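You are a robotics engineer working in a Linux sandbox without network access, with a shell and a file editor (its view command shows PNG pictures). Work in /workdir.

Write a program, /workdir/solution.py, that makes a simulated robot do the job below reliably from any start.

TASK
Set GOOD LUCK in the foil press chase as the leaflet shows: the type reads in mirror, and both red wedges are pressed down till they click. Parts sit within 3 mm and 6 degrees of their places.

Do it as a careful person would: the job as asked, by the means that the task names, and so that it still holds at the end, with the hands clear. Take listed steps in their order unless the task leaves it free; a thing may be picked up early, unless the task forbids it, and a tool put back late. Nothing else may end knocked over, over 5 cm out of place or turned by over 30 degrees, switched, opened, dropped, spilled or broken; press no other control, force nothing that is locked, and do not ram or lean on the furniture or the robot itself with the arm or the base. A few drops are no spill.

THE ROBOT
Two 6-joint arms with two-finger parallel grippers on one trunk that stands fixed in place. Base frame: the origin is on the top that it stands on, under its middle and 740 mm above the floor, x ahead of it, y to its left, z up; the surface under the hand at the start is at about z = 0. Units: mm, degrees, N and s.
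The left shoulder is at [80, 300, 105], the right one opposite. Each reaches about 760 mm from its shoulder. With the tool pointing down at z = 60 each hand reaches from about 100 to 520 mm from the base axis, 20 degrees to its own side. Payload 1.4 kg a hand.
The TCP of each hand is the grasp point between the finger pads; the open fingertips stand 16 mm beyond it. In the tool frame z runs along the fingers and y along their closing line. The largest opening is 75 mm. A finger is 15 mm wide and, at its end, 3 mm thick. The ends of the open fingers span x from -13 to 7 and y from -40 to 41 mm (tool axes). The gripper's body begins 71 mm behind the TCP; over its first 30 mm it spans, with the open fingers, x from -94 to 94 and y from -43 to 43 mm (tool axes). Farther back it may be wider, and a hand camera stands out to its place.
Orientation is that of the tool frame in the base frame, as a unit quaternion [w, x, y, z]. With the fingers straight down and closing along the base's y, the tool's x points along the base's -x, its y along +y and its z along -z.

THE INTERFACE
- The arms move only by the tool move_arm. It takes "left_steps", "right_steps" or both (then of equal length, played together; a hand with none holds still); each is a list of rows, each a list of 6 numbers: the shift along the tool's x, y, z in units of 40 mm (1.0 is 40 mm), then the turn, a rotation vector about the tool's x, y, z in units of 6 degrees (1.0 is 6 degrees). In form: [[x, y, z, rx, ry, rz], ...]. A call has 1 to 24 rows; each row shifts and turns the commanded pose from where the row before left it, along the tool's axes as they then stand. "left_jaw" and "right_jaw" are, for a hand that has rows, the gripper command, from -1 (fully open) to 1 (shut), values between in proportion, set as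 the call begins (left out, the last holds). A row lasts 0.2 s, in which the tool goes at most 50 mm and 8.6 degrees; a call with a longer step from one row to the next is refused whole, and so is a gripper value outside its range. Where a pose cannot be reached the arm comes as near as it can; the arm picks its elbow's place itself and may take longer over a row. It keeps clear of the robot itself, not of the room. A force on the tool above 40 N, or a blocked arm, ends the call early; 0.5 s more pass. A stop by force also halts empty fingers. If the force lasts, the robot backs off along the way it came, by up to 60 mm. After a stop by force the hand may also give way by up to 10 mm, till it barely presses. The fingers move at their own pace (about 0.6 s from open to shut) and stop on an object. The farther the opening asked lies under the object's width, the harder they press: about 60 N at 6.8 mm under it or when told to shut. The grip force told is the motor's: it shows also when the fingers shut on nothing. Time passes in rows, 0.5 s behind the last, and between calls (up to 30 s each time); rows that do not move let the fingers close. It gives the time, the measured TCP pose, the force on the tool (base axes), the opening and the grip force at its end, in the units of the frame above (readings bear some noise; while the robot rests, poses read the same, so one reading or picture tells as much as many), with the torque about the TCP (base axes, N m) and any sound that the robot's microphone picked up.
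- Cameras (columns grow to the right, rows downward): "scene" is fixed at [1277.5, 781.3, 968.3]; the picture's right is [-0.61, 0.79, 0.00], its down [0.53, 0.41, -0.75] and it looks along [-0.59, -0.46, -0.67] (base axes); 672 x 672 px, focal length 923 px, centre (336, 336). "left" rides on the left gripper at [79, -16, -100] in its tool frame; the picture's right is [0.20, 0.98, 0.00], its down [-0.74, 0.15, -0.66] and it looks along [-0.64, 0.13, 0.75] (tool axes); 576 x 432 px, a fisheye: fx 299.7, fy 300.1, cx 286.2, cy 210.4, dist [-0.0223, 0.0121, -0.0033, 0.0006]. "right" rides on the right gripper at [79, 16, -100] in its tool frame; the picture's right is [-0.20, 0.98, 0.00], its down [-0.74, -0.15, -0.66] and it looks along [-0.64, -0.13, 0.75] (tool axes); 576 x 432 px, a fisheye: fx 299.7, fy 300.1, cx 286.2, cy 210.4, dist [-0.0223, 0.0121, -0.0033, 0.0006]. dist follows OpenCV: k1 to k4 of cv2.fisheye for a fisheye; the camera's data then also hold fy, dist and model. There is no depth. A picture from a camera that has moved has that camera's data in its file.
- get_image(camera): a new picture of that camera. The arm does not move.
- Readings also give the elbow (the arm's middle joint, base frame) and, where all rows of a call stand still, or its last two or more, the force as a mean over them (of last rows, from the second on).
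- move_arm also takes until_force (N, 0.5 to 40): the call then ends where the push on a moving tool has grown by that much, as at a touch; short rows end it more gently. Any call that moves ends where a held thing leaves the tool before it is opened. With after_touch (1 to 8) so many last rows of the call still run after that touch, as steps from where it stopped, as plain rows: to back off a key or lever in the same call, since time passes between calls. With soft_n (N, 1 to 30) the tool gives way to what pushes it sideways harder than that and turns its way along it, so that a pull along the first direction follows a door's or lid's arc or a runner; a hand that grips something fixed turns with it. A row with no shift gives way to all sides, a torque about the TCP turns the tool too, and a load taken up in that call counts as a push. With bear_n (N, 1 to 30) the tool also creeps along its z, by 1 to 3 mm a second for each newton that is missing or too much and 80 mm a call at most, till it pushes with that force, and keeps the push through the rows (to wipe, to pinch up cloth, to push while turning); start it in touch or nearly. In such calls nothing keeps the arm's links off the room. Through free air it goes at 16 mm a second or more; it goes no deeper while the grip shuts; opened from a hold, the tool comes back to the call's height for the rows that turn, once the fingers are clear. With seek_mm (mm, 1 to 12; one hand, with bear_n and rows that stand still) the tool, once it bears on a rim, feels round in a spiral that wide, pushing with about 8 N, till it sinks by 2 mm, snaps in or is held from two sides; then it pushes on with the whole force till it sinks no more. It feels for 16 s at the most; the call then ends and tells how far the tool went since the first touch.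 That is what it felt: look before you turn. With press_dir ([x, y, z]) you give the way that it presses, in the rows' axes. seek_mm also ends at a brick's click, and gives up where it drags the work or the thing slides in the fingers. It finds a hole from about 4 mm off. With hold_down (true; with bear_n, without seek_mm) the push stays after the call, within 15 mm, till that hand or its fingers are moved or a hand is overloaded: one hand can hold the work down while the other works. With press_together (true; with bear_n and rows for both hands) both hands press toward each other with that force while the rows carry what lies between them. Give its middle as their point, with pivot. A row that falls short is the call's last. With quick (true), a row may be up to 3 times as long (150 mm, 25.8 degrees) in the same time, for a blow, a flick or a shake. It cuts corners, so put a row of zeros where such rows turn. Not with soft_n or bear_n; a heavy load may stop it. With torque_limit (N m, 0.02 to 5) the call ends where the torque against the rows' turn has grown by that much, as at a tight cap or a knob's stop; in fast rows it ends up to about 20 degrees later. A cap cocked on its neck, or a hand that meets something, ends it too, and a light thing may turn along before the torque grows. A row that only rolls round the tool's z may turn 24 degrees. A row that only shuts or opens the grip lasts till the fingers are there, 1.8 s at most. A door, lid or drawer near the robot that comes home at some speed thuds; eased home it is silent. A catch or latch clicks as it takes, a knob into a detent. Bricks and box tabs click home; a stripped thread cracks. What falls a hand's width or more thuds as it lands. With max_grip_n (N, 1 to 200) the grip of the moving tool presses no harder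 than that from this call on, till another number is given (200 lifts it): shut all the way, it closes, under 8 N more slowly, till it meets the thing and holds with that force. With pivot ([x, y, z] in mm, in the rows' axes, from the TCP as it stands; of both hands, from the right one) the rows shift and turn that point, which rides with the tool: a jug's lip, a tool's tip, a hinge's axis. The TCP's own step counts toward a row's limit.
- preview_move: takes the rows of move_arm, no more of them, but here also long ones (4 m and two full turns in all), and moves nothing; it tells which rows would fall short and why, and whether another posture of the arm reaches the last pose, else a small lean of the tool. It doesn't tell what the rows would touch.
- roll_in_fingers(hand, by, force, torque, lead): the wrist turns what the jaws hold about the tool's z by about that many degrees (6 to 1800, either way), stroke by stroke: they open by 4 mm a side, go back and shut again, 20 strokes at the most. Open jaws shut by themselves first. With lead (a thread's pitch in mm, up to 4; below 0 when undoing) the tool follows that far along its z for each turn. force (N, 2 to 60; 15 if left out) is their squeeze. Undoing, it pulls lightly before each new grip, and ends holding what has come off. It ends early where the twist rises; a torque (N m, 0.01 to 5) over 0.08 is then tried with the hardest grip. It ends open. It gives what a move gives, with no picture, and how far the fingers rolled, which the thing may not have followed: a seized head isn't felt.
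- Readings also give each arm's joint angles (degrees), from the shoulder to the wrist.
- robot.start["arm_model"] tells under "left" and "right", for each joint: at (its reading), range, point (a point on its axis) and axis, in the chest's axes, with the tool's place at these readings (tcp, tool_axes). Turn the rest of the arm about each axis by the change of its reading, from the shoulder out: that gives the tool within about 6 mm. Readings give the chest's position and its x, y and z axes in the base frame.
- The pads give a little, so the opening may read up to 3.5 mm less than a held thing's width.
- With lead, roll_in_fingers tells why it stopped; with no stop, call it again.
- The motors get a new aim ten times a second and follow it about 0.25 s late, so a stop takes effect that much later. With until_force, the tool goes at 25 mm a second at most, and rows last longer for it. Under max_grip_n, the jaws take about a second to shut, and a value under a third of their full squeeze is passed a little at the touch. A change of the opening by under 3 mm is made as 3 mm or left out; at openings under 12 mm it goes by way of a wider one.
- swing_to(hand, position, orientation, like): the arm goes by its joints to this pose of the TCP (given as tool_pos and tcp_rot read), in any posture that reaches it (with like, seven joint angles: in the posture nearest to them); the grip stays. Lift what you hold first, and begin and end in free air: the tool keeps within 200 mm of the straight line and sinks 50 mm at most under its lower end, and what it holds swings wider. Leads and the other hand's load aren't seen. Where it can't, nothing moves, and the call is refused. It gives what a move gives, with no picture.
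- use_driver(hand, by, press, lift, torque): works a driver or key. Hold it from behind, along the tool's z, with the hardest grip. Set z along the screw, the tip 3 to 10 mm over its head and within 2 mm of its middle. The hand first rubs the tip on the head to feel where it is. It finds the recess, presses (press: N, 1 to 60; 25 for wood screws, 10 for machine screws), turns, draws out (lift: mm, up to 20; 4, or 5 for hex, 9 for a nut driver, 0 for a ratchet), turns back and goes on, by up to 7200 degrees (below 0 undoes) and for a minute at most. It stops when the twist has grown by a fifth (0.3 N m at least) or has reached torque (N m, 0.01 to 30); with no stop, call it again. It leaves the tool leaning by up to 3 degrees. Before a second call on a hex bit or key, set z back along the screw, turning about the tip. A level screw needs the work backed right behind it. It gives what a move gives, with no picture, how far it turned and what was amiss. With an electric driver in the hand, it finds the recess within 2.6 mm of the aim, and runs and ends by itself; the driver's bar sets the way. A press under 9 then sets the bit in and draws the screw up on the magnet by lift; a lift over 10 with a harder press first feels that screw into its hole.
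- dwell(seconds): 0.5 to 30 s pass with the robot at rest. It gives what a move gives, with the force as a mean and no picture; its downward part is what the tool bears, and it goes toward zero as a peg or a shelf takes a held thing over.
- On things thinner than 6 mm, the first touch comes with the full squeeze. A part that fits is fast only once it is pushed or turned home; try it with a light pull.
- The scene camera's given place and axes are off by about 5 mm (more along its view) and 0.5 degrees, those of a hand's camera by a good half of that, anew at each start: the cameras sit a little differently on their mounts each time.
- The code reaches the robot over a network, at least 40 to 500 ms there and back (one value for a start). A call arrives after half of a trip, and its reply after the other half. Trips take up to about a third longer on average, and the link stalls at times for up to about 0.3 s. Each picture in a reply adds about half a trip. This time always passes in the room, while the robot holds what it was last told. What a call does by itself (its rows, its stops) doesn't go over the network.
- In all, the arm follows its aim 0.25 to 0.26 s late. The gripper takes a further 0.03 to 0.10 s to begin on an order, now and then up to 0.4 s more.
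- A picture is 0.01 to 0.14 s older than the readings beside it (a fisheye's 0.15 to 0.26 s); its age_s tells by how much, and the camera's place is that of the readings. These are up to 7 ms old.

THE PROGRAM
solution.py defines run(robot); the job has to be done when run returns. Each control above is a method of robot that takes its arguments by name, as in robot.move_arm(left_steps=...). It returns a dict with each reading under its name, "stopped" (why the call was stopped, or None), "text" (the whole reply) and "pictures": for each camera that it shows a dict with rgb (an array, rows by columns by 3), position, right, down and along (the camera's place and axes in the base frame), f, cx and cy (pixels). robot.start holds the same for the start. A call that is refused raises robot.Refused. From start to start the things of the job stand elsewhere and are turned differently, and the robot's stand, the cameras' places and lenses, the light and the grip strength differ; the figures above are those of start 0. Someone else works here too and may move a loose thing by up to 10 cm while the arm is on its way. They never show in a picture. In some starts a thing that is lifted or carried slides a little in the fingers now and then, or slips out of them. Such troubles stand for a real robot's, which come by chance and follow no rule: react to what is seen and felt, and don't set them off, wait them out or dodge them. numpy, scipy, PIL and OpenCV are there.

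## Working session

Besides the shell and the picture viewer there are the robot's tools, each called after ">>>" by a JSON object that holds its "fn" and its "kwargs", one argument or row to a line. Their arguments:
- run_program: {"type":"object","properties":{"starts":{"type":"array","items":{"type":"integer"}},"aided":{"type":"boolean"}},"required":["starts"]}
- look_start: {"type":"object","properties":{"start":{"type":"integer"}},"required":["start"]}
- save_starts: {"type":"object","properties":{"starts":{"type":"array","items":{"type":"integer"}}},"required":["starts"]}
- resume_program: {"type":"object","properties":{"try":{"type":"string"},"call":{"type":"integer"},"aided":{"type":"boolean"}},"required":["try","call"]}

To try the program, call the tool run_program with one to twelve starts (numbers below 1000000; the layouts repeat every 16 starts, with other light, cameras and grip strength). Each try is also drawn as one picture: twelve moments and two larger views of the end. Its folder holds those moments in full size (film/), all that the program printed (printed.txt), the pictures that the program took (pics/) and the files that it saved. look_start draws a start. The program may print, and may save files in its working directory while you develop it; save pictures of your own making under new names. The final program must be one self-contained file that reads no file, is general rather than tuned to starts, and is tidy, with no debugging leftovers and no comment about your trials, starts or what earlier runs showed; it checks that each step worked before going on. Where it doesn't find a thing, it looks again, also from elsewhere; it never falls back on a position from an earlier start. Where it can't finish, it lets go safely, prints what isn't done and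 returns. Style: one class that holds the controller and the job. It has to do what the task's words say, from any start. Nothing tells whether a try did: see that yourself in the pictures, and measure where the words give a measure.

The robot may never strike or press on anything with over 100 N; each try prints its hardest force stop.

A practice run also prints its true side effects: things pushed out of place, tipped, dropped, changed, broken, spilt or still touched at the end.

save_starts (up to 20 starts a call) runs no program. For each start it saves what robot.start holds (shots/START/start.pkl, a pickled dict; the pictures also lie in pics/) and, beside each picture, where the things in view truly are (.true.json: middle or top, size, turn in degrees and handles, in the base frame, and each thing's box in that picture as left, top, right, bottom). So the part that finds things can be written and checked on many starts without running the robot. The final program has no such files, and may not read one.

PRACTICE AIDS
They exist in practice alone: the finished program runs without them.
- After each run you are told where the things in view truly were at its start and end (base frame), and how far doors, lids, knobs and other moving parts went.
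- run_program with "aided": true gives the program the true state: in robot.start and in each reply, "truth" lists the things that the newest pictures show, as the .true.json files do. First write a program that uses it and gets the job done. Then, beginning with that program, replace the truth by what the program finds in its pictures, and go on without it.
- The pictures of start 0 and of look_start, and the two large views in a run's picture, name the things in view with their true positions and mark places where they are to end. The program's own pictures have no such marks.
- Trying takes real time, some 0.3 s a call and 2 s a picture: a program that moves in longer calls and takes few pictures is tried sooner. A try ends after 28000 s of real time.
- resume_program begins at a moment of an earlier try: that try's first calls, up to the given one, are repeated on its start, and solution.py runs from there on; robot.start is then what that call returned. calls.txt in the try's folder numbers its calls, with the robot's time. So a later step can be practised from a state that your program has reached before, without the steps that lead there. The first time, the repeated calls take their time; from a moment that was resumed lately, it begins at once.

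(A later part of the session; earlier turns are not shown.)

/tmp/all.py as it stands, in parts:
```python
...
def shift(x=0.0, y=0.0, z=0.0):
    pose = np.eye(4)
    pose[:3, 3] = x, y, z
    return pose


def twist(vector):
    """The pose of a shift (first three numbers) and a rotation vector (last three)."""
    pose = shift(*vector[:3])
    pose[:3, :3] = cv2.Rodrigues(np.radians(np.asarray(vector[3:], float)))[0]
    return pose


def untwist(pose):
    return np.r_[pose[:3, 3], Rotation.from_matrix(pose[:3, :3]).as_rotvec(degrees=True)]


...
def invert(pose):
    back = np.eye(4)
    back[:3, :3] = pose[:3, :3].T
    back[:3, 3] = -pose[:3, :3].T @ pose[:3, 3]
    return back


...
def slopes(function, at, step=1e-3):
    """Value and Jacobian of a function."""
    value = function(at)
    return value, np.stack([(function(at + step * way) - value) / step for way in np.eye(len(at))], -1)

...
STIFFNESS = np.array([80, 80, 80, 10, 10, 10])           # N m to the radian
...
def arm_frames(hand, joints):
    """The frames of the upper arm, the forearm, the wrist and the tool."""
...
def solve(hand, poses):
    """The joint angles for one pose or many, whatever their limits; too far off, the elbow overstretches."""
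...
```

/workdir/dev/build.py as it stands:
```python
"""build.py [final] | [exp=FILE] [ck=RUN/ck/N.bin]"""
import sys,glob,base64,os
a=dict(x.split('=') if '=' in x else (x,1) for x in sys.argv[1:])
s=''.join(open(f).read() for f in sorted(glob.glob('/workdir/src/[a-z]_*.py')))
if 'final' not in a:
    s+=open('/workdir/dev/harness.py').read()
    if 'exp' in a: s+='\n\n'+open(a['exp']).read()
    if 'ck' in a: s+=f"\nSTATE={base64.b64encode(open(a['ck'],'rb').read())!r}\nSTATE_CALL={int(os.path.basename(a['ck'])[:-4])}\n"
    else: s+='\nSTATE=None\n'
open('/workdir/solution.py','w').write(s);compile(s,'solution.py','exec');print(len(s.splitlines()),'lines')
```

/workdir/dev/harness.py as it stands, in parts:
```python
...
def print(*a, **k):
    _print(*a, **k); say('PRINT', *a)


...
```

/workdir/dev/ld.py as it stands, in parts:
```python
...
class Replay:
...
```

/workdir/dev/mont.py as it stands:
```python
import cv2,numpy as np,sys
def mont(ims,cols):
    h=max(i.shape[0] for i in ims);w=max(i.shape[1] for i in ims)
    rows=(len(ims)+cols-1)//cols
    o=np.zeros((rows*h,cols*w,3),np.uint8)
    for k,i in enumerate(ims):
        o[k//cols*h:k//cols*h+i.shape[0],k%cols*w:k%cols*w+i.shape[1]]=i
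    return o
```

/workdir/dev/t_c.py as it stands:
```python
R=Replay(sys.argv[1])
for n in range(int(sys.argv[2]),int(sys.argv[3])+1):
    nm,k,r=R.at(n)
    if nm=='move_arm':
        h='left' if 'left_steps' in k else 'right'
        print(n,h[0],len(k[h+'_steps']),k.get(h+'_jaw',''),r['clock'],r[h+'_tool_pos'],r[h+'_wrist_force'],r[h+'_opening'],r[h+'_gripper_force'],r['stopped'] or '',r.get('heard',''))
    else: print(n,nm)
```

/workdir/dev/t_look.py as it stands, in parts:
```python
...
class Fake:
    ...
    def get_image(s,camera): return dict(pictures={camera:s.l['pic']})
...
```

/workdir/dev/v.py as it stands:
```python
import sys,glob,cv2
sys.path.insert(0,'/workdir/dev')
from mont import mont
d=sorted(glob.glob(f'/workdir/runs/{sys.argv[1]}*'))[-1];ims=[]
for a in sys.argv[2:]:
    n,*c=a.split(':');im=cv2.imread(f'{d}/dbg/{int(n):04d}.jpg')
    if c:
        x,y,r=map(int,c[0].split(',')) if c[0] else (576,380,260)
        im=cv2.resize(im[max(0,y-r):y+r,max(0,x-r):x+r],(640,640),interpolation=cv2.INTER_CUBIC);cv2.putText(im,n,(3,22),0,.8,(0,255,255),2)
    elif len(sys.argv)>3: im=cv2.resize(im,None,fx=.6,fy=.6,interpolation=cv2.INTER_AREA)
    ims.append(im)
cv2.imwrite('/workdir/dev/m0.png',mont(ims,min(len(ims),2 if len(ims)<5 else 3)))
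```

View /workdir/dev/m0.png

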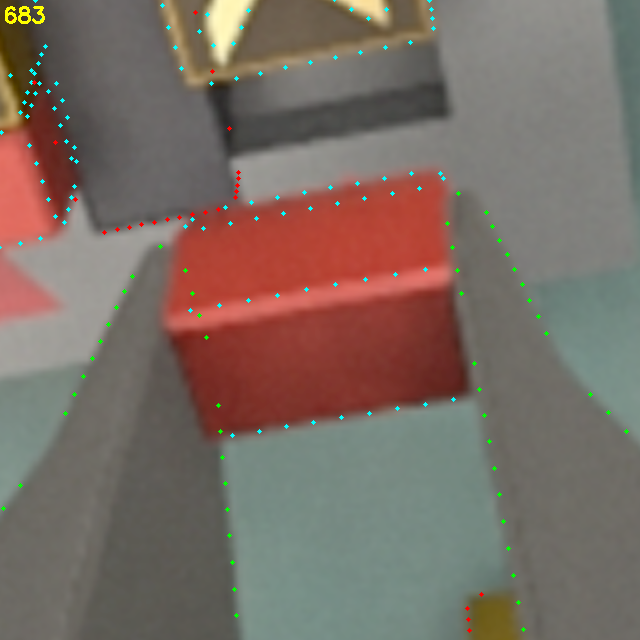

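```bash
cd /workdir && awk '/^\[47[0-9]\].*> insert/{f=1} f' runs/020_start61/trace.txt | grep -v -E 'plan|survey|^    \S+ (bench|chase) [0-9]|recover' | cut -c1-135 | sed -E 's/spacer\* ?//g' | awk 'NR<=18 || (NR>=36 && NR<=78)'
```

```text
[472] 819s > insert <wedge> [-51.  22.   6.]h0 [503.5 147.5   6. ]h-180
    held wedge True [-0.2  0.3  1.7 -0.1 -0.7  0.1] 
  [474] look left [503.8 150.5  76.5]h-180 C - O* O* wedge^ D* K* C* U*   0.5s
[474] 823s > enter <wedge> [-51.  22.   6.]h0 0
    [475] stage wedge at [-0.6 -2.8 14.8 -6.7 -0.2 -0.2] F [-7.6  2.7  2.5] open 24.2
    held wedge True [ 0.9  0.  -0.7  0.1 -5.1  0. ] 
  [476] look left [501.3 146.7  52.7]h179 C - wedge^   0.1s
    [478] stage wedge at [ 0.1 -3.1  9.1 -7.  -0.1 -0.1] F [1.1 0.9 1.3] open 24.2
    [479] stage wedge at [ 0.6  3.9  7.  -6.5 -0.5 -0.1] F [ 7.2 -5.4 -1.4] open 24.2
    [480] stage wedge at [ 0.5  0.3  2.1 -4.7  0.   0.2] F [-9.7  3.4  3.7] open 24.2
    [481] stage wedge at [ 0.6 -0.3  1.7 -0.6 -0.   0.4] F [-2.7  1.9  2.9] open 24.2
[481] < enter True cpu 0.2
  [485] look left [514.8 144.   74.3]h-180 C - O* O* D* K* C* U* NEW [('block', 0, 573, 110)]  0.8s
  [488] look left [451.6  71.3 137.5]h150 C L E O* O* D* K* C* U* NEW [('wedge', 3, 575, 115)] GONE ['block'] 1.1s
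  [490] look left [422.9 204.3 130.3]h165 C L G* L* E O* O* D* K* C* U* NEW [('wedge', 3, 576, 113)] GONE ['wedge'] 1.2
  [492] look left [501.1 183.2  93.1]h121 C L G* E O* O* D* K* C* U* wedge   0.8s
  [494] look left [347.2 224.2  90. ]h75 C - L* O* O* D* K* C* wedge U* wedge   0.9s
[494] ! insert raised it was not seen in the chase
  [537] look left [331.5 226.8  66.6]h-89 C - L* K* C* wedge T U*   0.5s
  [539] look left [331.6 225.3  32.2]h-89 C - wedge   0.1s
[541] < grip True cpu 0.8
[542] 943s > insert <wedge> [-51.  22.   6.]h0 [503.4 147.4   6. ]h180
    held wedge True [-0.2  0.2  1.8 -0.  -0.4  0.2] 
  [544] look left [502.1 149.1  75.5]h-180 C - O* O* D* K* C* wedge^ U*   0.9s
[544] 947s > enter <wedge> [-51.  22.   6.]h0 0
    [545] stage wedge at [ 0.3 -5.  11.  -6.9 -0.2 -0.3] F [ 7.1 -3.2 -2.4] open 24.4
    held wedge True [ 0.1  0.3  0.9 -0.  -2.6  0. ] 
  [546] look left [500.9 148.4  48.5]h179 C - wedge^   0.1s
    [548] stage wedge at [ 0.1 -2.7  6.8 -7.2 -0.3 -0.2] F [-0.8  0.2  1.8] open 24.4
    [549] stage wedge at [ 1.   3.   4.1 -6.7 -0.4  0. ] F [ 9.4 -5.7 -2.3] open 24.4
    [550] stage wedge at [-0.2  1.3 -0.3 -4.5 -0.  -0.1] F [-4.2 -0.7  3.2] open 24.4
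    [551] stage wedge at [-0.3 -0.1 -0.9 -0.4  0.1  0.2] F [-1.8  0.6  3.2] open 24.4
[551] < enter True cpu 0.2
  [555] look left [501.9 147.6  71.8]h-180 C - L* O* O* D* K* C* wedge* U*   0.5s
[555] 965s > lock <wedge> 0
  [558] look left [505.5 145.7  72.3]h-91 C -    0.1s
  [560] look left [505.8 147.3  52.1]h-90 C -    0.1s
  [569] STOPPED stopped in row 4 (left hand): the force on the tool passed its limit at 74 N (the readings are from after the stop); th
[570] 990s > lock <wedge> 1
  [572] look left [506.5 149.8  76.8]h-90 C -    0.1s
  [574] look left [507.  149.6  55.4]h-90 C -    0.1s
  [582] STOPPED stopped in row 3 (left hand): the force on the tool passed its limit at 65 N (the readings are from after the stop); th
[583] 1008s > lock <wedge> 2
  [585] look left [508.4 149.2  69.9]h-90 C -    0.1s
  [587] look left [508.6 148.8  51.6]h-90 C -    0.1s
[600] 1034s > grip <wedge> <left lean 10 seats True n 1 skew 0 goal [503. 147.]>
  [603] look left [501.1 147.1  75.6]h179 C - O* O* D* K* C* wedge* U*   0.4s
  [605] look left [501.5 148.1  38.7]h179 - -    0.1s
[607] < grip True cpu 0.6
[608] 1049s > insert <wedge> [-51.  22.   6.]h0 [503.4 147.4   6. ]h180
    held wedge True [-1.   0.3  1.6  0.  -2.9 -0.1] 
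  [610] look left [500.6 150.   68.5]h180 C - L* O* O* D* K* C* wedge^ U*   0.8s
[610] 1050s > enter <wedge> [-51.  22.   6.]h0 0
    [611] stage wedge at [ 0.8 -4.6 12.9 -7.  -0.4  0. ] F [-3.2  1.5  0. ] open 24.4
    held wedge True [-0.3 -0.   0.6 -0.  -1.9  0.2] 
  [612] look left [500.2 148.3  50.4]h179 C - wedge^   0.1s
    [613] stage wedge at [ 1.9 -3.7  7.1 -6.8 -0.7 -0. ] F [-2.9  1.1  3.1] open 24.4
    [614] stage wedge at [ 2.2  3.9  6.2 -6.4 -0.5 -0.3] F [ 2.9 -4.5 -0.2] open 24.4
    [615] stage wedge at [ 1.1  1.5  0.8 -4.3 -0.3 -0.1] F [-3.3  1.1  2.8] open 24.4
    [616] stage wedge at [ 0.8 -0.3 -0.4 -0.1  0.2 -0. ] F [-2.5  1.8  2.6] open 24.4
[616] < enter True cpu 0.2
```

```bash
cd /workdir && dev/py dev/t_c.py 020_start61 480 484; dev/py dev/t_c.py 020_start61 559 569;  dev/py dev/t_c.py 020_start61 587 598; python dev/v.py 020_start61 476:576,380,200 485:576,380,260 555:576,380,200 560:576,380,200 572:576,380,200 603:576,380,200
```

```text
480 l 8  834.9 [500.3, 134.6, 39.8] [9.7, -3.4, 3.7] 24.2 52.1  
481 l 5  836.8 [500.4, 137.5, 39.5] [2.7, -1.9, 2.9] 24.2 51.6  
482 l 3  838.1 [500.6, 137.1, 40.3] [4.0, -1.3, 0.7] 24.2 52.8  
483 l 1 0.1466666666666666 839.3 [500.7, 137.6, 39.9] [2.5, -0.9, 0.4] 32.2 0.0  
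484 l 6  841.3 [511.7, 133.6, 77.6] [-7.9, 2.6, -3.4] 32.2 0.1  
559 l 4  973.3 [503.0, 137.6, 54.6] [2.0, -0.7, 0.1] 0.0 36.9  
560 get_image
561 l 3  975.2 [503.7, 137.5, 49.8] [3.7, -1.9, 1.9] 0.0 36.6  
562 l 4  976.8 [504.9, 137.4, 46.6] [2.6, -0.6, 2.7] 0.0 36.3  
563 l 4  978.3 [504.8, 137.1, 46.1] [3.6, -1.3, 5.8] 0.0 36.9  
564 l 4  979.9 [504.9, 136.4, 45.2] [2.0, 0.1, 8.6] 0.0 36.6  
565 l 4  981.4 [504.9, 136.2, 44.5] [1.2, 0.4, 13.9] 0.0 36.3  
566 l 4  983.0 [505.2, 136.3, 43.5] [0.5, 1.7, 15.4] 0.0 36.7  
567 l 4  984.6 [505.3, 136.2, 42.8] [-1.5, 2.9, 18.7] 0.0 37.4  
568 l 4  986.2 [505.4, 136.1, 42.0] [-2.0, 4.1, 21.5] 0.0 36.9  
569 l 4  987.6 [510.4, 134.1, 36.7] [2.0, 0.0, 0.9] 0.0 36.9 stopped in row 4 (left hand): the force on the tool passed its limit at 74 N (the readings are from after the stop); the commanded pose is 
587 get_image
588 l 3  1013.2 [505.2, 137.4, 47.6] [1.3, 0.0, 0.3] 0.0 37.0  
589 l 4  1014.8 [507.0, 137.0, 46.4] [3.1, -0.9, 3.9] 0.0 37.0  
590 l 4  1016.3 [507.0, 136.8, 45.4] [2.2, -0.4, 6.1] 0.0 36.7  
591 l 4  1017.9 [507.2, 136.4, 44.5] [-0.1, 0.5, 8.9] 0.0 37.1  
592 l 4  1019.4 [507.7, 136.3, 43.9] [1.9, 1.3, 13.6] 0.0 36.9  
593 l 4  1021.0 [511.6, 134.7, 33.2] [-0.3, 1.7, 12.0] 0.0 37.1  
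594 l 4  1022.5 [511.4, 135.0, 32.5] [1.8, 1.2, 15.8] 0.0 37.2  
595 l 4  1024.1 [511.5, 134.9, 31.8] [0.1, 1.5, 19.2] 0.0 36.7  
596 l 4  1025.7 [511.6, 135.0, 31.4] [-2.0, 3.0, 21.3] 0.0 36.5  
597 l 4  1027.2 [511.4, 135.1, 30.3] [-4.4, 3.7, 24.7] 0.0 37.2  
598 l 4  1028.7 [511.6, 135.2, 29.9] [-5.3, 5.2, 26.3] 0.0 36.7  
```

View /workdir/dev/m0.png

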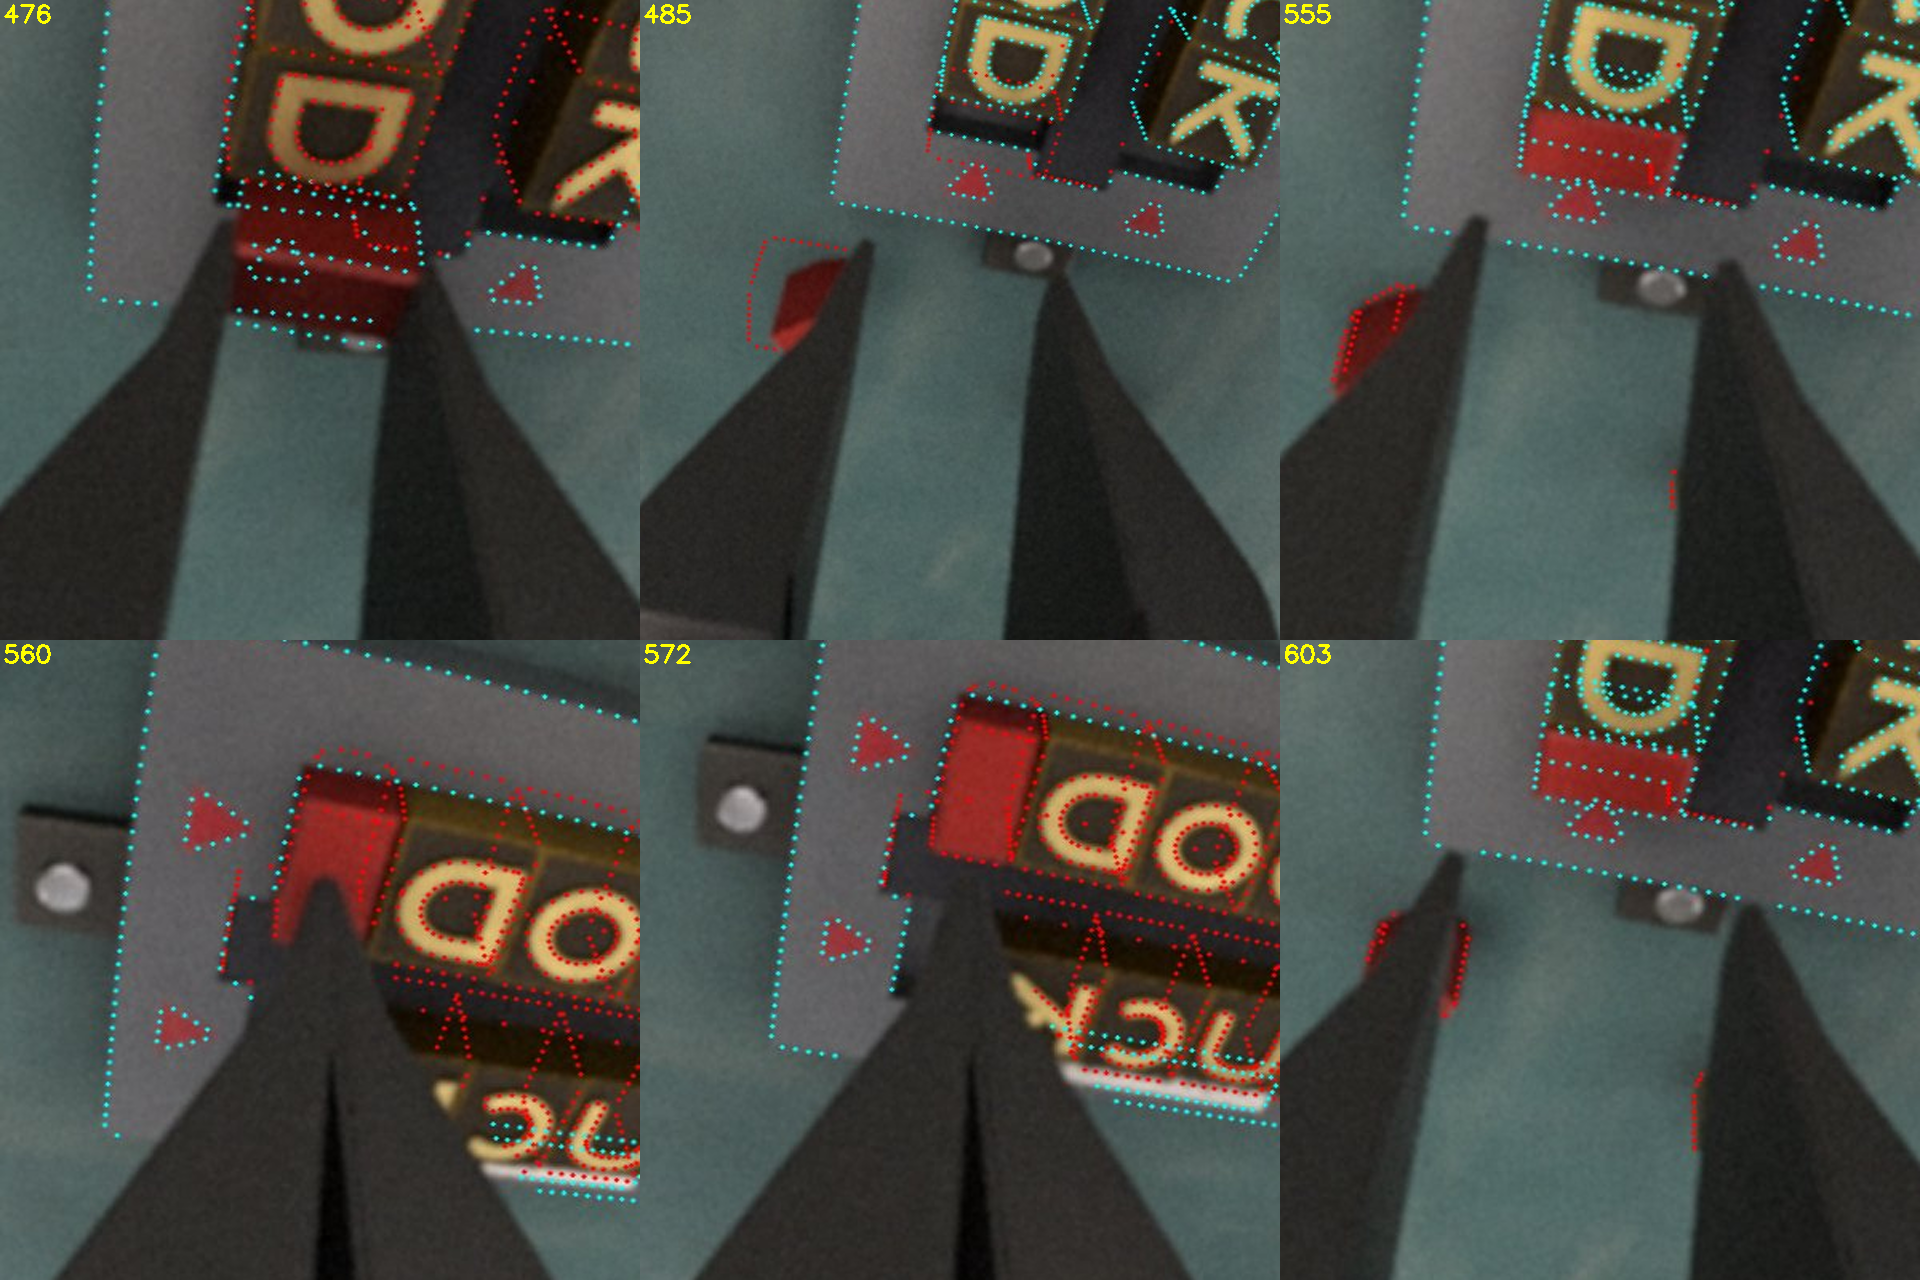

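```bash
cd /workdir && cat > dev/t_k6.py <<'EOF'
def rd(r,h):
    w,x,y,z=r[h+'_tcp_rot'];p=shift(*r[h+'_tool_pos']);p[:3,:3]=Rotation.from_quat([x,y,z,w]).as_matrix();return p
S=np.array([40,40,40,6,6,6.])
R=Replay(sys.argv[1]);h=sys.argv[2];a,b=map(int,sys.argv[3:5]);cmd=rd(R.at(a)[2],h)
for n in range(a+1,b+1):
    nm,k,r=R.at(n)
    if nm!='move_arm' or h+'_steps' not in k: continue
    for q in k[h+'_steps']: cmd=cmd@twist(np.array(q)*S)
    q=solve(h,rd(r,h));tau=slopes(lambda at:np.r_[arm_frames(h,at)[3][:3,3]/1000,np.radians(untwist(arm_frames(h,at)[3]@invert(arm_frames(h,q)[3]))[3:])],q)[1].T@np.r_[r[h+'_wrist_force'],r[h+'_wrist_torque']]*57.3
    print(n,len(k[h+'_steps']),(rd(r,h)-cmd)[:3,3].round(1),'dq',(q-solve(h,cmd)).round(1),'tau/k',(np.degrees(tau/STIFFNESS)).round(1),r[h+'_wrist_force'])
print(q,r['text'][:300])
EOF
dev/py dev/t_k6.py 020_start61 left 472 487; dev/py dev/t_k6.py 020_start61 left 542 554
```

```text
473 15 [3.2 1.3 4.5] dq [-0.2  0.  -1.1  0.3  0.3  0. ] tau/k [-0.1  0.2  0.4  2.7  0.4 -0.3] [-1.7, 1.0, -0.5]
475 5 [ 3.2 -0.6  3.5] dq [-0.1  0.7 -2.   0.9 -0.2 -0.2] tau/k [ -0.   -1.1  -1.7 -11.    0.7   0.3] [7.6, -2.7, 2.5]
477 3 [ 3.1 -1.7  3.3] dq [ 0.1 -0.2 -0.5 -0.4  0.1 -0.1] tau/k [ 0.3  0.5  0.8  5.6 -1.2  0.1] [-4.3, 0.5, -1.1]
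478 7 [ 4.3 -1.8 10.4] dq [ 0.1  0.1 -2.6  1.1  0.2 -0.1] tau/k [ 0.4 -0.4 -0.1  1.  -0.9 -0. ] [-1.1, -0.9, 1.3]
479 11 [ 2.9 14.6  8.6] dq [-0.8  0.9 -3.6  3.4  2.4 -0.8] tau/k [-0.8  0.8  1.4 11.8  2.5 -1.4] [-7.2, 5.4, -1.4]
480 8 [4.1 4.1 9.4] dq [-0.  -0.3 -1.7  1.1  1.7  0.1] tau/k [ -0.1  -1.7  -2.2 -13.8   0.6   0.8] [9.7, -3.4, 3.7]
481 5 [ 4.4 -1.9 11.5] dq [ 0.2 -0.2 -2.3  1.1  0.5  0.4] tau/k [ 0.3 -1.1 -1.  -4.2 -0.8  0.4] [2.7, -1.9, 2.9]
482 3 [ 3.3 -1.4  4.1] dq [ 0.1  0.8 -2.4  1.2  0.2 -0.1] tau/k [-0.  -0.4 -0.8 -5.8 -0.1  0.3] [4.0, -1.3, 0.7]
483 1 [ 3.4 -0.9  3.7] dq [ 0.   0.7 -2.2  1.   0.1 -0.2] tau/k [-0.  -0.3 -0.5 -3.7  0.   0.3] [2.5, -0.9, 0.4]
484 6 [13.8 -5.   3. ] dq [ 0.1  0.9 -2.6 -1.7  0.2  0. ] tau/k [ 0.1  1.1  1.4 10.2 -0.2 -0.7] [-7.9, 2.6, -3.4]
486 7 [ 3.6 -3.8  7.6] dq [ 0.3  0.5 -2.5  0.8  0.4  0.2] tau/k [-0.1 -0.6 -1.  -6.2  0.3  0.3] [3.5, -1.9, 2.1]
487 1 [ 3.8 -3.4  7.7] dq [ 0.3  0.6 -2.5  0.8  0.5  0.2] tau/k [ 0.2 -0.1 -0.   0.6 -0.7  0.3] [-0.8, -0.3, 0.4]
[31.92 34.27 55.87 69.1  90.38  0.36] clock: 846.7
left_tool_pos: [449.0, 58.6, 142.3]
left_tcp_rot: [0.174, 0.267, 0.947, -0.047]
left_wrist_force: [-0.8, -0.3, 0.4]
left_mean force: [1.02, -0.78, 0.29]
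left_wrist_torque: [-0.01, 0.01, 0.02]
left_opening: 74.8
left_gripper_force: 0.1
left_joint angles: [31.9, 34.1, 0.0, 56.1, 68.9, 90.
543 15 [ 0.8 -0.3  4.5] dq [-0.  -0.4 -0.2  0.1 -0.   0.2] tau/k [ 0.   0.5  0.6  3.5  0.1 -0.3] [-2.4, 0.9, -1.4]
545 5 [ 1.3  0.6 -0. ] dq [-0.2 -0.1  0.3 -0.5 -0.2 -0.3] tau/k [-0.2  1.   1.7 10.5  0.1 -0.6] [-7.1, 3.2, -2.4]
547 2 [ 1.6 -0.6  2.7] dq [ 0.  -0.8  0.9 -1.  -0.  -0.2] tau/k [ 0.2  0.4  0.6  4.1 -0.6 -0.2] [-3.0, 0.5, -0.9]
548 7 [ 3.7 -1.9  7. ] dq [ 0.1 -0.1 -1.5  0.4  0.2 -0.2] tau/k [-0.  -0.6 -0.4 -0.7  0.6  0. ] [0.8, -0.2, 1.8]
549 11 [ 1.6 16.   4.4] dq [-0.9 -0.4 -0.1  1.2  2.6 -0.8] tau/k [-0.6  1.2  2.1 15.   1.8 -1.5] [-9.4, 5.7, -2.3]
550 8 [4.2 3.5 5.9] dq [-0.1 -0.5 -0.4 -0.1  1.4 -0.3] tau/k [-0.7 -1.2 -1.2 -4.9  2.7 -0.2] [4.2, 0.7, 3.2]
551 5 [ 4.6 -1.5  8. ] dq [ 0.1 -0.8 -0.4 -0.5  0.3  0.1] tau/k [-0.  -1.1 -0.9 -2.5  0.2  0.1] [1.8, -0.6, 3.2]
552 2 [ 1.3 -0.7  2.6] dq [ 0.1 -0.5  0.3 -0.5  0.1 -0.1] tau/k [ 0.1  0.  -0.  -0.7 -0.1  0.2] [0.2, -0.5, -0.2]
553 1 [ 1.2 -0.6  2.6] dq [ 0.  -0.4  0.1 -0.3  0.  -0.1] tau/k [-0.3 -0.  -0.1 -1.2  0.8 -0.3] [1.2, 0.6, 0.0]
554 6 [ 0.6 -0.5 -0. ] dq [ 0.  -0.4  0.7 -0.7 -0.1 -0.2] tau/k [ 0.1  0.  -0.1 -1.4 -0.3  0.2] [0.8, -0.6, -0.1]
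[19.9  49.79 44.06 76.6  93.3  18.13] clock: 965.4
left_tool_pos: [499.4, 136.6, 74.5]
left_tcp_rot: [0.088, 0.013, 0.996, 0.0]
left_wrist_force: [0.8, -0.6, -0.1]
left_wrist_torque: [-0.01, 0.0, 0.0]
left_opening: 32.2
left_gripper_force: 0.1
left_joint angles: [19.9, 49.9, 0.0, 43.9, 76.7, 93.3, 18.2]
left_elbow: [269.0, 224.1, 274.9]
```

```bash
cd /workdir && grep -n -E '^ *(47[0-9]|48[0-5])\b' runs/020_start61/calls.txt | cut -c1-110 | head -16; cat > dev/x7.py <<'EOF'
def run(robot):
    Z0=[[0]*6]
    def show(tag,r): print(tag,r['clock'],r['left_joint angles'],r['left_tool_pos'],r['left_wrist_force'],r['left_wrist_torque'],r['left_opening'])
    show('start',robot.start)
    for i in range(5): show('rest',robot.move_arm(left_steps=Z0))
    for i in range(2): show('jaw',robot.move_arm(left_steps=Z0))
    for i in range(6): show('up',robot.move_arm(left_steps=[[0,0,-.16,0,0,0]]))
    for i in range(5): show('rest',robot.move_arm(left_steps=Z0))
    for j in range(3):
        for s in (1,-1):
            show('z',robot.move_arm(left_steps=[[0,0,-.16*s,0,0,0]]*3+Z0))
            for i in range(2): show('  rest',robot.move_arm(left_steps=Z0))
EOF
cp dev/x7.py solution.py
```

```text
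470:470 815.6 s get_image
471:471 817.0 s move_arm
472:472 819.0 s move_arm
473:473 822.8 s move_arm
474:474 823.1 s get_image
475:475 825.5 s move_arm
476:476 825.7 s get_image
477:477 827.4 s move_arm
478:478 829.5 s move_arm
479:479 832.5 s move_arm
480:480 834.9 s move_arm
481:481 836.8 s move_arm
482:482 838.1 s move_arm
483:483 839.3 s move_arm
484:484 841.3 s move_arm
485:485 841.5 s get_image
```

>>> {"fn": "resume_program", "kwargs": {
  "try": "020_start61",
  "call": 483
}}

```text
start 61: the program ran to its end; ended at 878 s after 36 calls; force stops 0; side effects: none; picture: runs/021_start61/film.png
truly, at the start (base frame, mm): line spacing bar middle [589.0, 315.0, 5.0], turned -9.0 degrees; end spacer middle [309.0, 220.0, 10.0], turned 20.0 degrees; letter g type block middle [514.0, 72.0, 12.0], turned 160.0 degrees; letter o type block middle [449.0, 331.0, 12.0], turned -107.0 degrees; letter o type block middle [471.0, 287.0, 12.0], turned 73.0 degrees; letter d type block middle [230.0, 323.0, 12.0], turned 87.0 degrees; end spacer middle [307.0, 115.0, 10.0], turned 172.0 degrees; letter l type block middle [659.0, 187.0, 12.0], turned 104.0 degrees; letter u type block middle [65.0, 123.0, 12.0], turned -174.0 degrees; letter c type block middle [753.0, 182.0, 12.0], turned 179.0 degrees; letter k type block middle [711.0, 153.0, 12.0], turned 99.0 degrees; locking wedge middle [113.0, 43.0, 7.0], turned 131.0 degrees; locking wedge middle [137.0, 183.0, 7.0], turned -154.0 degrees; leaflet middle [440.0, -133.0, 133.0], turned 171.0 degrees; letter t type block middle [230.0, 140.0, 12.0], turned 176.0 degrees; letter e type block middle [610.0, 200.0, 12.0], turned 180.0 degrees
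truly, at the end (base frame, mm): line spacing bar middle [450.0, 165.0, 11.0], turned 0.0 degrees; end spacer middle [398.0, 187.0, 16.0], turned 0.0 degrees; letter g type block middle [415.0, 143.0, 18.0], turned 180.0 degrees; letter o type block middle [460.0, 143.0, 18.0], turned 180.0 degrees; letter o type block middle [437.0, 143.0, 18.0], turned 0.0 degrees; letter d type block middle [482.0, 143.0, 18.0], turned -180.0 degrees; end spacer middle [398.0, 143.0, 16.0], turned 180.0 degrees; letter l type block middle [413.0, 187.0, 18.0], turned -180.0 degrees; letter u type block middle [435.0, 187.0, 18.0], turned -180.0 degrees; letter c type block middle [457.0, 187.0, 18.0], turned -180.0 degrees; letter k type block middle [481.0, 187.0, 18.0], turned -180.0 degrees; locking wedge middle [573.0, 111.0, 13.0], turned 40.0 degrees; locking wedge middle [137.0, 183.0, 7.0], turned -154.0 degrees; letter e type block middle [609.0, 202.0, 12.0], turned 176.0 degrees; letter t type block middle [230.0, 140.0, 12.0], turned 176.0 degrees; leaflet middle [440.0, -133.0, 133.0], turned 171.0 degrees
.1, 1.1, -0.6] [-0.02, 0.0, 0.01] 32.2
rest 854.9 [19.6, 52.2, 0.0, 38.4, 82.0, 92.7, 18.0] [495.0, 139.0, 80.0] [-2.6, 0.9, -0.1] [0.02, -0.04, -0.01] 32.2
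rest 855.9 [19.6, 52.3, 0.0, 38.4, 82.0, 92.7, 18.0] [495.0, 138.9, 80.0] [-2.2, 0.1, -0.9] [0.0, -0.03, -0.04] 32.2
rest 856.9 [19.6, 52.3, 0.0, 38.4, 82.0, 92.7, 18.0] [495.0, 138.9, 80.0] [-2.6, 0.6, 0.4] [0.01, -0.03, -0.02] 32.2
z 858.4 [19.8, 54.3, 0.0, 30.1, 82.9, 92.7, 18.3] [513.5, 130.1, 98.6] [-4.1, 1.1, -2.9] [-0.16, -0.45, -0.03] 32.2
  rest 859.4 [19.8, 54.3, 0.0, 30.0, 82.9, 92.7, 18.3] [513.6, 130.0, 98.7] [-4.1, 1.1, -2.3] [-0.19, -0.46, 0.01] 32.2
  rest 860.4 [19.8, 54.3, 0.0, 30.0, 82.9, 92.7, 18.3] [513.6, 130.0, 98.7] [-4.3, 1.2, -2.5] [-0.18, -0.46, -0.02] 32.2
z 861.9 [19.7, 53.2, 0.0, 38.0, 82.3, 92.7, 18.3] [494.2, 138.1, 74.2] [2.7, -1.0, 0.4] [0.02, 0.03, 0.01] 32.2
  rest 862.8 [19.7, 53.2, 0.0, 38.0, 82.3, 92.7, 18.3] [494.2, 138.1, 74.3] [2.8, -0.3, 0.6] [0.0, -0.01, 0.0] 32.2
  rest 863.8 [19.7, 53.2, 0.0, 38.0, 82.3, 92.7, 18.3] [494.2, 138.1, 74.3] [2.9, -1.2, 0.3] [-0.03, 0.02, -0.01] 32.2
z 865.3 [19.8, 53.5, 0.0, 31.5, 83.3, 92.7, 18.3] [508.3, 132.0, 99.5] [-4.5, 1.6, -1.8] [-0.14, -0.32, 0.02] 32.2
  rest 866.3 [19.8, 53.5, 0.0, 31.5, 83.3, 92.7, 18.3] [508.3, 132.0, 99.5] [-3.6, 1.7, -2.1] [-0.16, -0.36, -0.01] 32.2
  rest 867.2 [19.8, 53.5, 0.0, 31.5, 83.3, 92.7, 18.3] [508.3, 132.0, 99.5] [-3.8, 1.0, -2.7] [-0.13, -0.4, -0.02] 32.2
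z 868.8 [19.8, 53.2, 0.0, 37.4, 82.7, 92.7, 18.3] [493.8, 137.2, 76.3] [3.3, -0.4, 1.0] [-0.02, 0.03, 0.01] 32.2
  rest 869.8 [19.8, 53.2, 0.0, 37.4, 82.7, 92.7, 18.3] [493.8, 137.2, 76.3] [3.1, -0.3, 0.2] [-0.02, 0.03, 0.0] 32.2
  rest 870.8 [19.8, 53.2, 0.0, 37.4, 82.7, 92.7, 18.3] [493.8, 137.2, 76.3] [4.1, -0.4, 1.0] [0.02, 0.03, -0.02] 32.2
z 872.3 [19.9, 53.9, 0.0, 30.8, 83.2, 92.7, 18.3] [510.9, 130.6, 99.0] [-2.1, 0.9, -1.9] [-0.17, -0.4, 0.01] 32.2
  rest 873.3 [19.9, 53.9, 0.0, 30.7, 83.2, 92.7, 18.3] [510.9, 130.6, 98.9] [-2.4, 0.5, -2.1] [-0.11, -0.43, 0.0] 32.2
  rest 874.3 [19.9, 53.9, 0.0, 30.7, 83.2, 92.7, 18.3] [510.9, 130.6, 98.9] [-2.6, 1.7, -2.3] [-0.14, -0.44, -0.05] 32.2
z 875.8 [19.8, 53.9, 0.0, 36.9, 82.9, 92.7, 18.3] [494.8, 137.2, 73.7] [2.4, -0.2, 1.1] [-0.05, 0.0, 0.02] 32.2
  rest 876.7 [19.8, 53.8, 0.0, 36.9, 82.9, 92.7, 18.3] [494.8, 137.2, 73.8] [2.4, -1.8, 0.7] [0.0, 0.04, 0.04] 32.2
  rest 877.7 [19.8, 53.8, 0.0, 36.9, 82.9, 92.7, 18.3] [494.8, 137.2, 73.8] [2.1, -0.9, -0.7] [0.01, 0.05, -0.01] 32.2
```

```bash
cd /workdir && python dev/build.py >/dev/null; head -17 runs/021_start61/printed.txt | cut -c1-150; ls runs/021_start61/film; cat > /tmp/m.py <<'EOF'
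R=Replay('020_start61')
for n in list(range(473,487))+[545,549,550,554]:
    nm,k,r=R.at(n)
    if nm=='move_arm': print(n,r['left_joint angles'],r['left_wrist_force'],r['left_wrist_torque'],r.get('heard',''),r['left_gripper_force'])
m=R.start['arm_model']['left']
print([(j['range']) for j in m['joints']] if 'joints' in m else m)
EOF
dev/py /tmp/m.py
```

```text
start 839.3 [19.5, 52.7, 0.0, 46.7, 73.5, 92.7, 18.0] [500.5, 137.7, 39.8] [0.8, -0.5, 0.6] [0.0, 0.02, 0.02] 32.2
rest 840.3 [19.5, 52.7, 0.0, 46.7, 73.5, 92.7, 18.0] [500.5, 137.7, 39.8] [1.8, -0.9, 0.0] [-0.01, 0.03, 0.0] 32.2
rest 841.2 [19.5, 52.7, 0.0, 46.7, 73.5, 92.7, 18.0] [500.4, 137.7, 39.8] [2.2, -1.1, 0.1] [0.01, 0.02, 0.01] 32.2
rest 842.2 [19.5, 52.7, 0.0, 46.7, 73.5, 92.7, 18.0] [500.4, 137.7, 39.8] [1.2, -0.7, 0.9] [0.01, -0.02, 0.04] 32.2
rest 843.1 [19.5, 52.7, 0.0, 46.8, 73.5, 92.7, 18.0] [500.4, 137.7, 39.8] [1.2, -0.3, 0.8] [-0.01, 0.02, 0.03] 32.2
rest 844.1 [19.5, 52.7, 0.0, 46.8, 73.5, 92.7, 18.0] [500.4, 137.8, 39.8] [1.1, -0.5, 0.4] [0.0, 0.01, 0.01] 32.2
jaw 845.1 [19.5, 52.7, 0.0, 46.8, 73.5, 92.7, 18.0] [500.4, 137.8, 39.8] [1.6, -0.1, 0.3] [0.01, 0.0, 0.07] 32.2
jaw 846.1 [19.5, 52.7, 0.0, 46.8, 73.5, 92.7, 18.0] [500.4, 137.8, 39.8] [1.1, -0.7, 0.3] [0.0, 0.01, -0.02] 32.2
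up 847.1 [19.6, 52.4, 0.0, 46.8, 74.3, 92.7, 18.0] [497.7, 138.2, 42.1] [5.0, -1.3, 0.0] [-0.02, -0.05, 0.0] 32.2
up 848.3 [19.5, 52.1, 0.0, 45.4, 75.7, 92.7, 18.0] [497.1, 139.1, 50.4] [-8.9, 4.0, -2.6] [-0.02, -0.02, 0.02] 32.2
up 849.2 [19.6, 52.0, 0.0, 44.5, 76.9, 92.7, 18.0] [495.4, 138.5, 55.5] [-0.8, 1.0, -1.0] [-0.04, -0.01, -0.01] 32.2
up 850.1 [19.7, 51.7, 0.0, 42.7, 78.5, 92.7, 18.1] [495.2, 137.9, 65.2] [-3.4, 1.4, -2.7] [-0.05, -0.05, -0.03] 32.2
up 851.1 [19.5, 51.7, 0.0, 40.7, 80.1, 92.7, 18.0] [495.5, 139.1, 73.9] [-1.9, 1.4, -0.6] [0.0, -0.07, -0.03] 32.2
up 852.0 [19.6, 52.1, 0.0, 38.7, 81.9, 92.7, 18.0] [494.6, 138.9, 80.0] [-3.9, 1.1, -1.6] [-0.02, -0.03, -0.02] 32.2
rest 853.0 [19.6, 52.2, 0.0, 38.4, 82.0, 92.7, 18.0] [495.0, 139.0, 80.0] [-1.9, 1.4, -2.1] [0.01, 0.0, -0.05] 32.2
rest 853.9 [19.6, 52.2, 0.0, 38.4, 82.0, 92.7, 18.0] [495.0, 139.0, 80.0] [-2.1, 1.1, -0.6] [-0.02, 0.0, 0.01] 32.2
rest 854.9 [19.6, 52.2, 0.0, 38.4, 82.0, 92.7, 18.0] [495.0, 139.0, 80.0] [-2.6, 0.9, -0.1] [0.02, -0.04, -0.01] 32.2
00_0s.png
01_44s.png
02_72s.png
03_104s.png
04_149s.png
05_216s.png
06_302s.png
07_375s.png
08_519s.png
09_708s.png
10_786s.png
11_878s.png
473 [19.7, 45.0, 0.0, 51.5, 70.6, 93.9, 18.0] [-1.7, 1.0, -0.5] [0.01, -0.02, -0.01]  51.7
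475 [22.3, 49.4, 0.0, 49.4, 72.2, 99.9, 19.5] [7.6, -2.7, 2.5] [0.06, 0.02, -0.04]  52.4
477 [21.8, 56.2, 0.0, 37.6, 80.6, 98.9, 19.4] [-4.3, 0.5, -1.1] [-0.03, -0.01, 0.03]  51.6
478 [21.6, 57.0, 0.0, 37.4, 80.7, 98.7, 19.4] [-1.1, -0.9, 1.3] [0.03, -0.03, -0.04]  51.8
479 [22.1, 58.8, 0.0, 34.4, 82.1, 98.0, 19.9] [-7.2, 5.4, -1.4] [0.04, -0.05, -0.03]  51.9
480 [21.1, 55.1, 0.0, 42.4, 76.7, 96.6, 19.3] [9.7, -3.4, 3.7] [0.05, 0.01, 0.02]  52.1
481 [19.5, 52.0, 0.0, 48.1, 72.5, 92.6, 18.0] [2.7, -1.9, 2.9] [0.03, 0.01, 0.0]  51.6
482 [19.6, 52.7, 0.0, 46.7, 73.5, 92.7, 18.1] [4.0, -1.3, 0.7] [-0.03, 0.02, -0.01]  52.8
483 [19.5, 52.7, 0.0, 46.7, 73.5, 92.7, 18.0] [2.5, -0.9, 0.4] [0.01, 0.0, 0.01]  0.0
484 [19.6, 56.3, 0.0, 31.2, 82.8, 92.9, 18.0] [-7.9, 2.6, -3.4] [-0.09, -0.24, -0.03]  0.1
486 [32.0, 34.1, 0.0, 56.1, 69.0, 90.3, 0.4] [3.5, -1.9, 2.1] [-0.03, -0.02, 0.06]  0.1
545 [22.1, 48.5, 0.0, 52.0, 70.2, 100.1, 19.0] [-7.1, 3.2, -2.4] [-0.03, -0.05, 0.0]  51.7
549 [22.5, 53.4, 0.0, 44.8, 75.0, 99.1, 20.1] [-9.4, 5.7, -2.3] [0.05, -0.03, -0.02]  51.7
550 [21.5, 51.2, 0.0, 49.7, 70.9, 97.0, 19.2] [4.2, 0.7, 3.2] [0.09, -0.02, 0.02]  52.3
554 [19.9, 49.9, 0.0, 43.9, 76.7, 93.3, 18.2] [0.8, -0.6, -0.1] [-0.01, 0.0, 0.0]  0.1
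{'at': [0.37, 25.81, 0.0, 75.26, 79.98, 89.79, 0.3], 'range': [[-148.0, 173.0], [-88.0, 118.0], [0.0, 0.0], [2.0, 175.0], [-88.0, 88.0], [2.0, 178.0], [-118.0, 118.0]], 'point': [[60.0, 300.0, -40.9],
```

```bash
cd /workdir && for r in runs/020* runs/019*; do grep -E '^    (left|right) \[' $r/trace.txt | cut -c1-48 | tr '\n' ' '; grep -E '^    (left|right) \[' $r/trace.txt | awk '{printf "%s %s | ", $(NF-1), $NF}'; echo $r; done; cat > dev/x7.py <<'EOF'
def run(robot):
    Z0=[[0]*6]
    def show(tag,r): print(tag,r['clock'],r['left_joint angles'],r['left_tool_pos'],r['left_wrist_force'],r.get('heard'));robot.get_image(camera='left')
    show('start',robot.start)
    show('rest',robot.move_arm(left_steps=Z0))
    for i in range(2): show('up',robot.move_arm(left_steps=[[0,0,-.16,0,0,0]]))
EOF
cp dev/x7.py solution.py
```

```text
    left [ 0.2   0.39  0.15  0.38  0.68 -1.62 -0     right [ 0.   -0.01 -0.01  0.   -0.    0.     0.76 -0.51] | -0.7 ] | runs/020_start48
    left [ 0.02  0.44  0.23  2.26  0.91 -0.95  0     right [-0.13  0.67 -0.3   2.39 -1.49  1.33   1.48 -0.19] | 1.43 -0.49] | runs/020_start50
    left [ 0.05 -0.03 -0.   -0.11  1.56 -4.45  0     right [-0.24  0.65 -0.41  0.42  0.52 -0.33   -0.7 ] | -0.8 ] | runs/020_start51
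    left [ -0.12  -0.03   0.02  -3.4   -0.06   0     right [ 0.03  0.6   0.    0.45 -0.55 -1.16 - 1.33 -0.32] | 1.07 -0.51] | runs/020_start53
    left [ 0.   -0.01 -0.01 -0.   -0.    0.    0     right [ 0.47  0.32  0.33 -0.77  0.6   1.09   -0.7 ] | -0.4 ] | runs/020_start54
    left [-0.27  0.2   0.04  2.39 -0.45  1.37 -0     right [ 0.   -0.01 -0.01  0.   -0.    0.     0.77 -0.37] | -0.7 ] | runs/020_start61
    left [-1.18  0.01  0.33  3.65 -4.69  3.28  0     right [ 0.09  1.23 -0.18 -1.83  0.45  3.35   1.21 -0.35] | 1.21 -0.51] | runs/019_start33
    left [ 0.4   0.25  0.32  2.42  0.8  -1.08 -0     right [-0.49  0.63 -0.36  2.58 -1.36  1.34   -0.5 ] | 1.24 -0.36] | runs/019_start34
    left [ 0.11  0.64 -0.45  0.36  2.06 -4.3  -0     right [ 0.17  0.36 -0.29  0.39  0.4  -0.33   0.67 -0.66] | 0.95 -0.78] | runs/019_start35
    left [ -0.1    0.    -0.14  -3.32  -0.04   0     right [-0.06  0.68  0.03  0.39 -0.73 -1.35 - 1. -0.64] | 0.89 -0.31] | runs/019_start37
    left [ 0.11  0.3   0.14  2.22  0.36  1.92  0     right [-0.09  0.55  0.15 -1.04  0.62  1.13 - 1.14 -0.49] | 1.48 -0.55] | runs/019_start38
    left [-0.17  0.26 -0.    2.44 -0.39  1.39  0     right [ 0.   -0.01 -0.01  0.   -0.    0.     0.78 -0.41] | -0.7 ] | runs/019_start45
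```

>>> {"fn": "resume_program", "kwargs": {
  "try": "020_start61",
  "call": 483
}}

```text
start 61: the program ran to its end; ended at 844 s after 7 calls; force stops 0; side effects: none; picture: runs/022_start61/film.png
truly, at the start (base frame, mm): line spacing bar middle [589.0, 315.0, 5.0], turned -9.0 degrees; end spacer middle [309.0, 220.0, 10.0], turned 20.0 degrees; letter g type block middle [514.0, 72.0, 12.0], turned 160.0 degrees; letter o type block middle [449.0, 331.0, 12.0], turned -107.0 degrees; letter o type block middle [471.0, 287.0, 12.0], turned 73.0 degrees; letter d type block middle [230.0, 323.0, 12.0], turned 87.0 degrees; end spacer middle [307.0, 115.0, 10.0], turned 172.0 degrees; letter l type block middle [659.0, 187.0, 12.0], turned 104.0 degrees; letter u type block middle [65.0, 123.0, 12.0], turned -174.0 degrees; letter c type block middle [753.0, 182.0, 12.0], turned 179.0 degrees; letter k type block middle [711.0, 153.0, 12.0], turned 99.0 degrees; locking wedge middle [113.0, 43.0, 7.0], turned 131.0 degrees; locking wedge middle [137.0, 183.0, 7.0], turned -154.0 degrees; leaflet middle [440.0, -133.0, 133.0], turned 171.0 degrees; letter t type block middle [230.0, 140.0, 12.0], turned 176.0 degrees; letter e type block middle [610.0, 200.0, 12.0], turned 180.0 degrees
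truly, at the end (base frame, mm): line spacing bar middle [450.0, 165.0, 11.0], turned 0.0 degrees; end spacer middle [398.0, 187.0, 16.0], turned 0.0 degrees; letter g type block middle [415.0, 143.0, 18.0], turned 180.0 degrees; letter o type block middle [460.0, 143.0, 18.0], turned 180.0 degrees; letter o type block middle [437.0, 143.0, 18.0], turned 0.0 degrees; letter d type block middle [482.0, 143.0, 18.0], turned -180.0 degrees; end spacer middle [398.0, 143.0, 16.0], turned 180.0 degrees; letter l type block middle [413.0, 187.0, 18.0], turned -180.0 degrees; letter u type block middle [435.0, 187.0, 18.0], turned -180.0 degrees; letter c type block middle [457.0, 187.0, 18.0], turned -180.0 degrees; letter k type block middle [481.0, 187.0, 18.0], turned -180.0 degrees; locking wedge middle [573.0, 111.0, 13.0], turned 40.0 degrees; locking wedge middle [137.0, 183.0, 7.0], turned -154.0 degrees; letter e type block middle [609.0, 202.0, 12.0], turned 176.0 degrees; letter t type block middle [230.0, 140.0, 12.0], turned 176.0 degrees; leaflet middle [440.0, -133.0, 133.0], turned 171.0 degrees
start 839.3 [19.5, 52.7, 0.0, 46.7, 73.5, 92.7, 18.0] [500.5, 137.7, 39.8] [0.8, -0.5, 0.6] None
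rest 840.6 [19.5, 52.7, 0.0, 46.7, 73.5, 92.7, 18.0] [500.4, 137.7, 39.8] [1.8, -0.9, 0.0] None
up 842.0 [19.7, 52.6, 0.0, 46.4, 74.4, 92.7, 18.1] [498.3, 137.2, 42.3] [-4.0, 1.9, -1.8] None
up 843.3 [19.7, 52.3, 0.0, 45.1, 75.7, 92.7, 18.1] [497.3, 137.0, 50.2] [5.4, -1.7, 0.1] None
```

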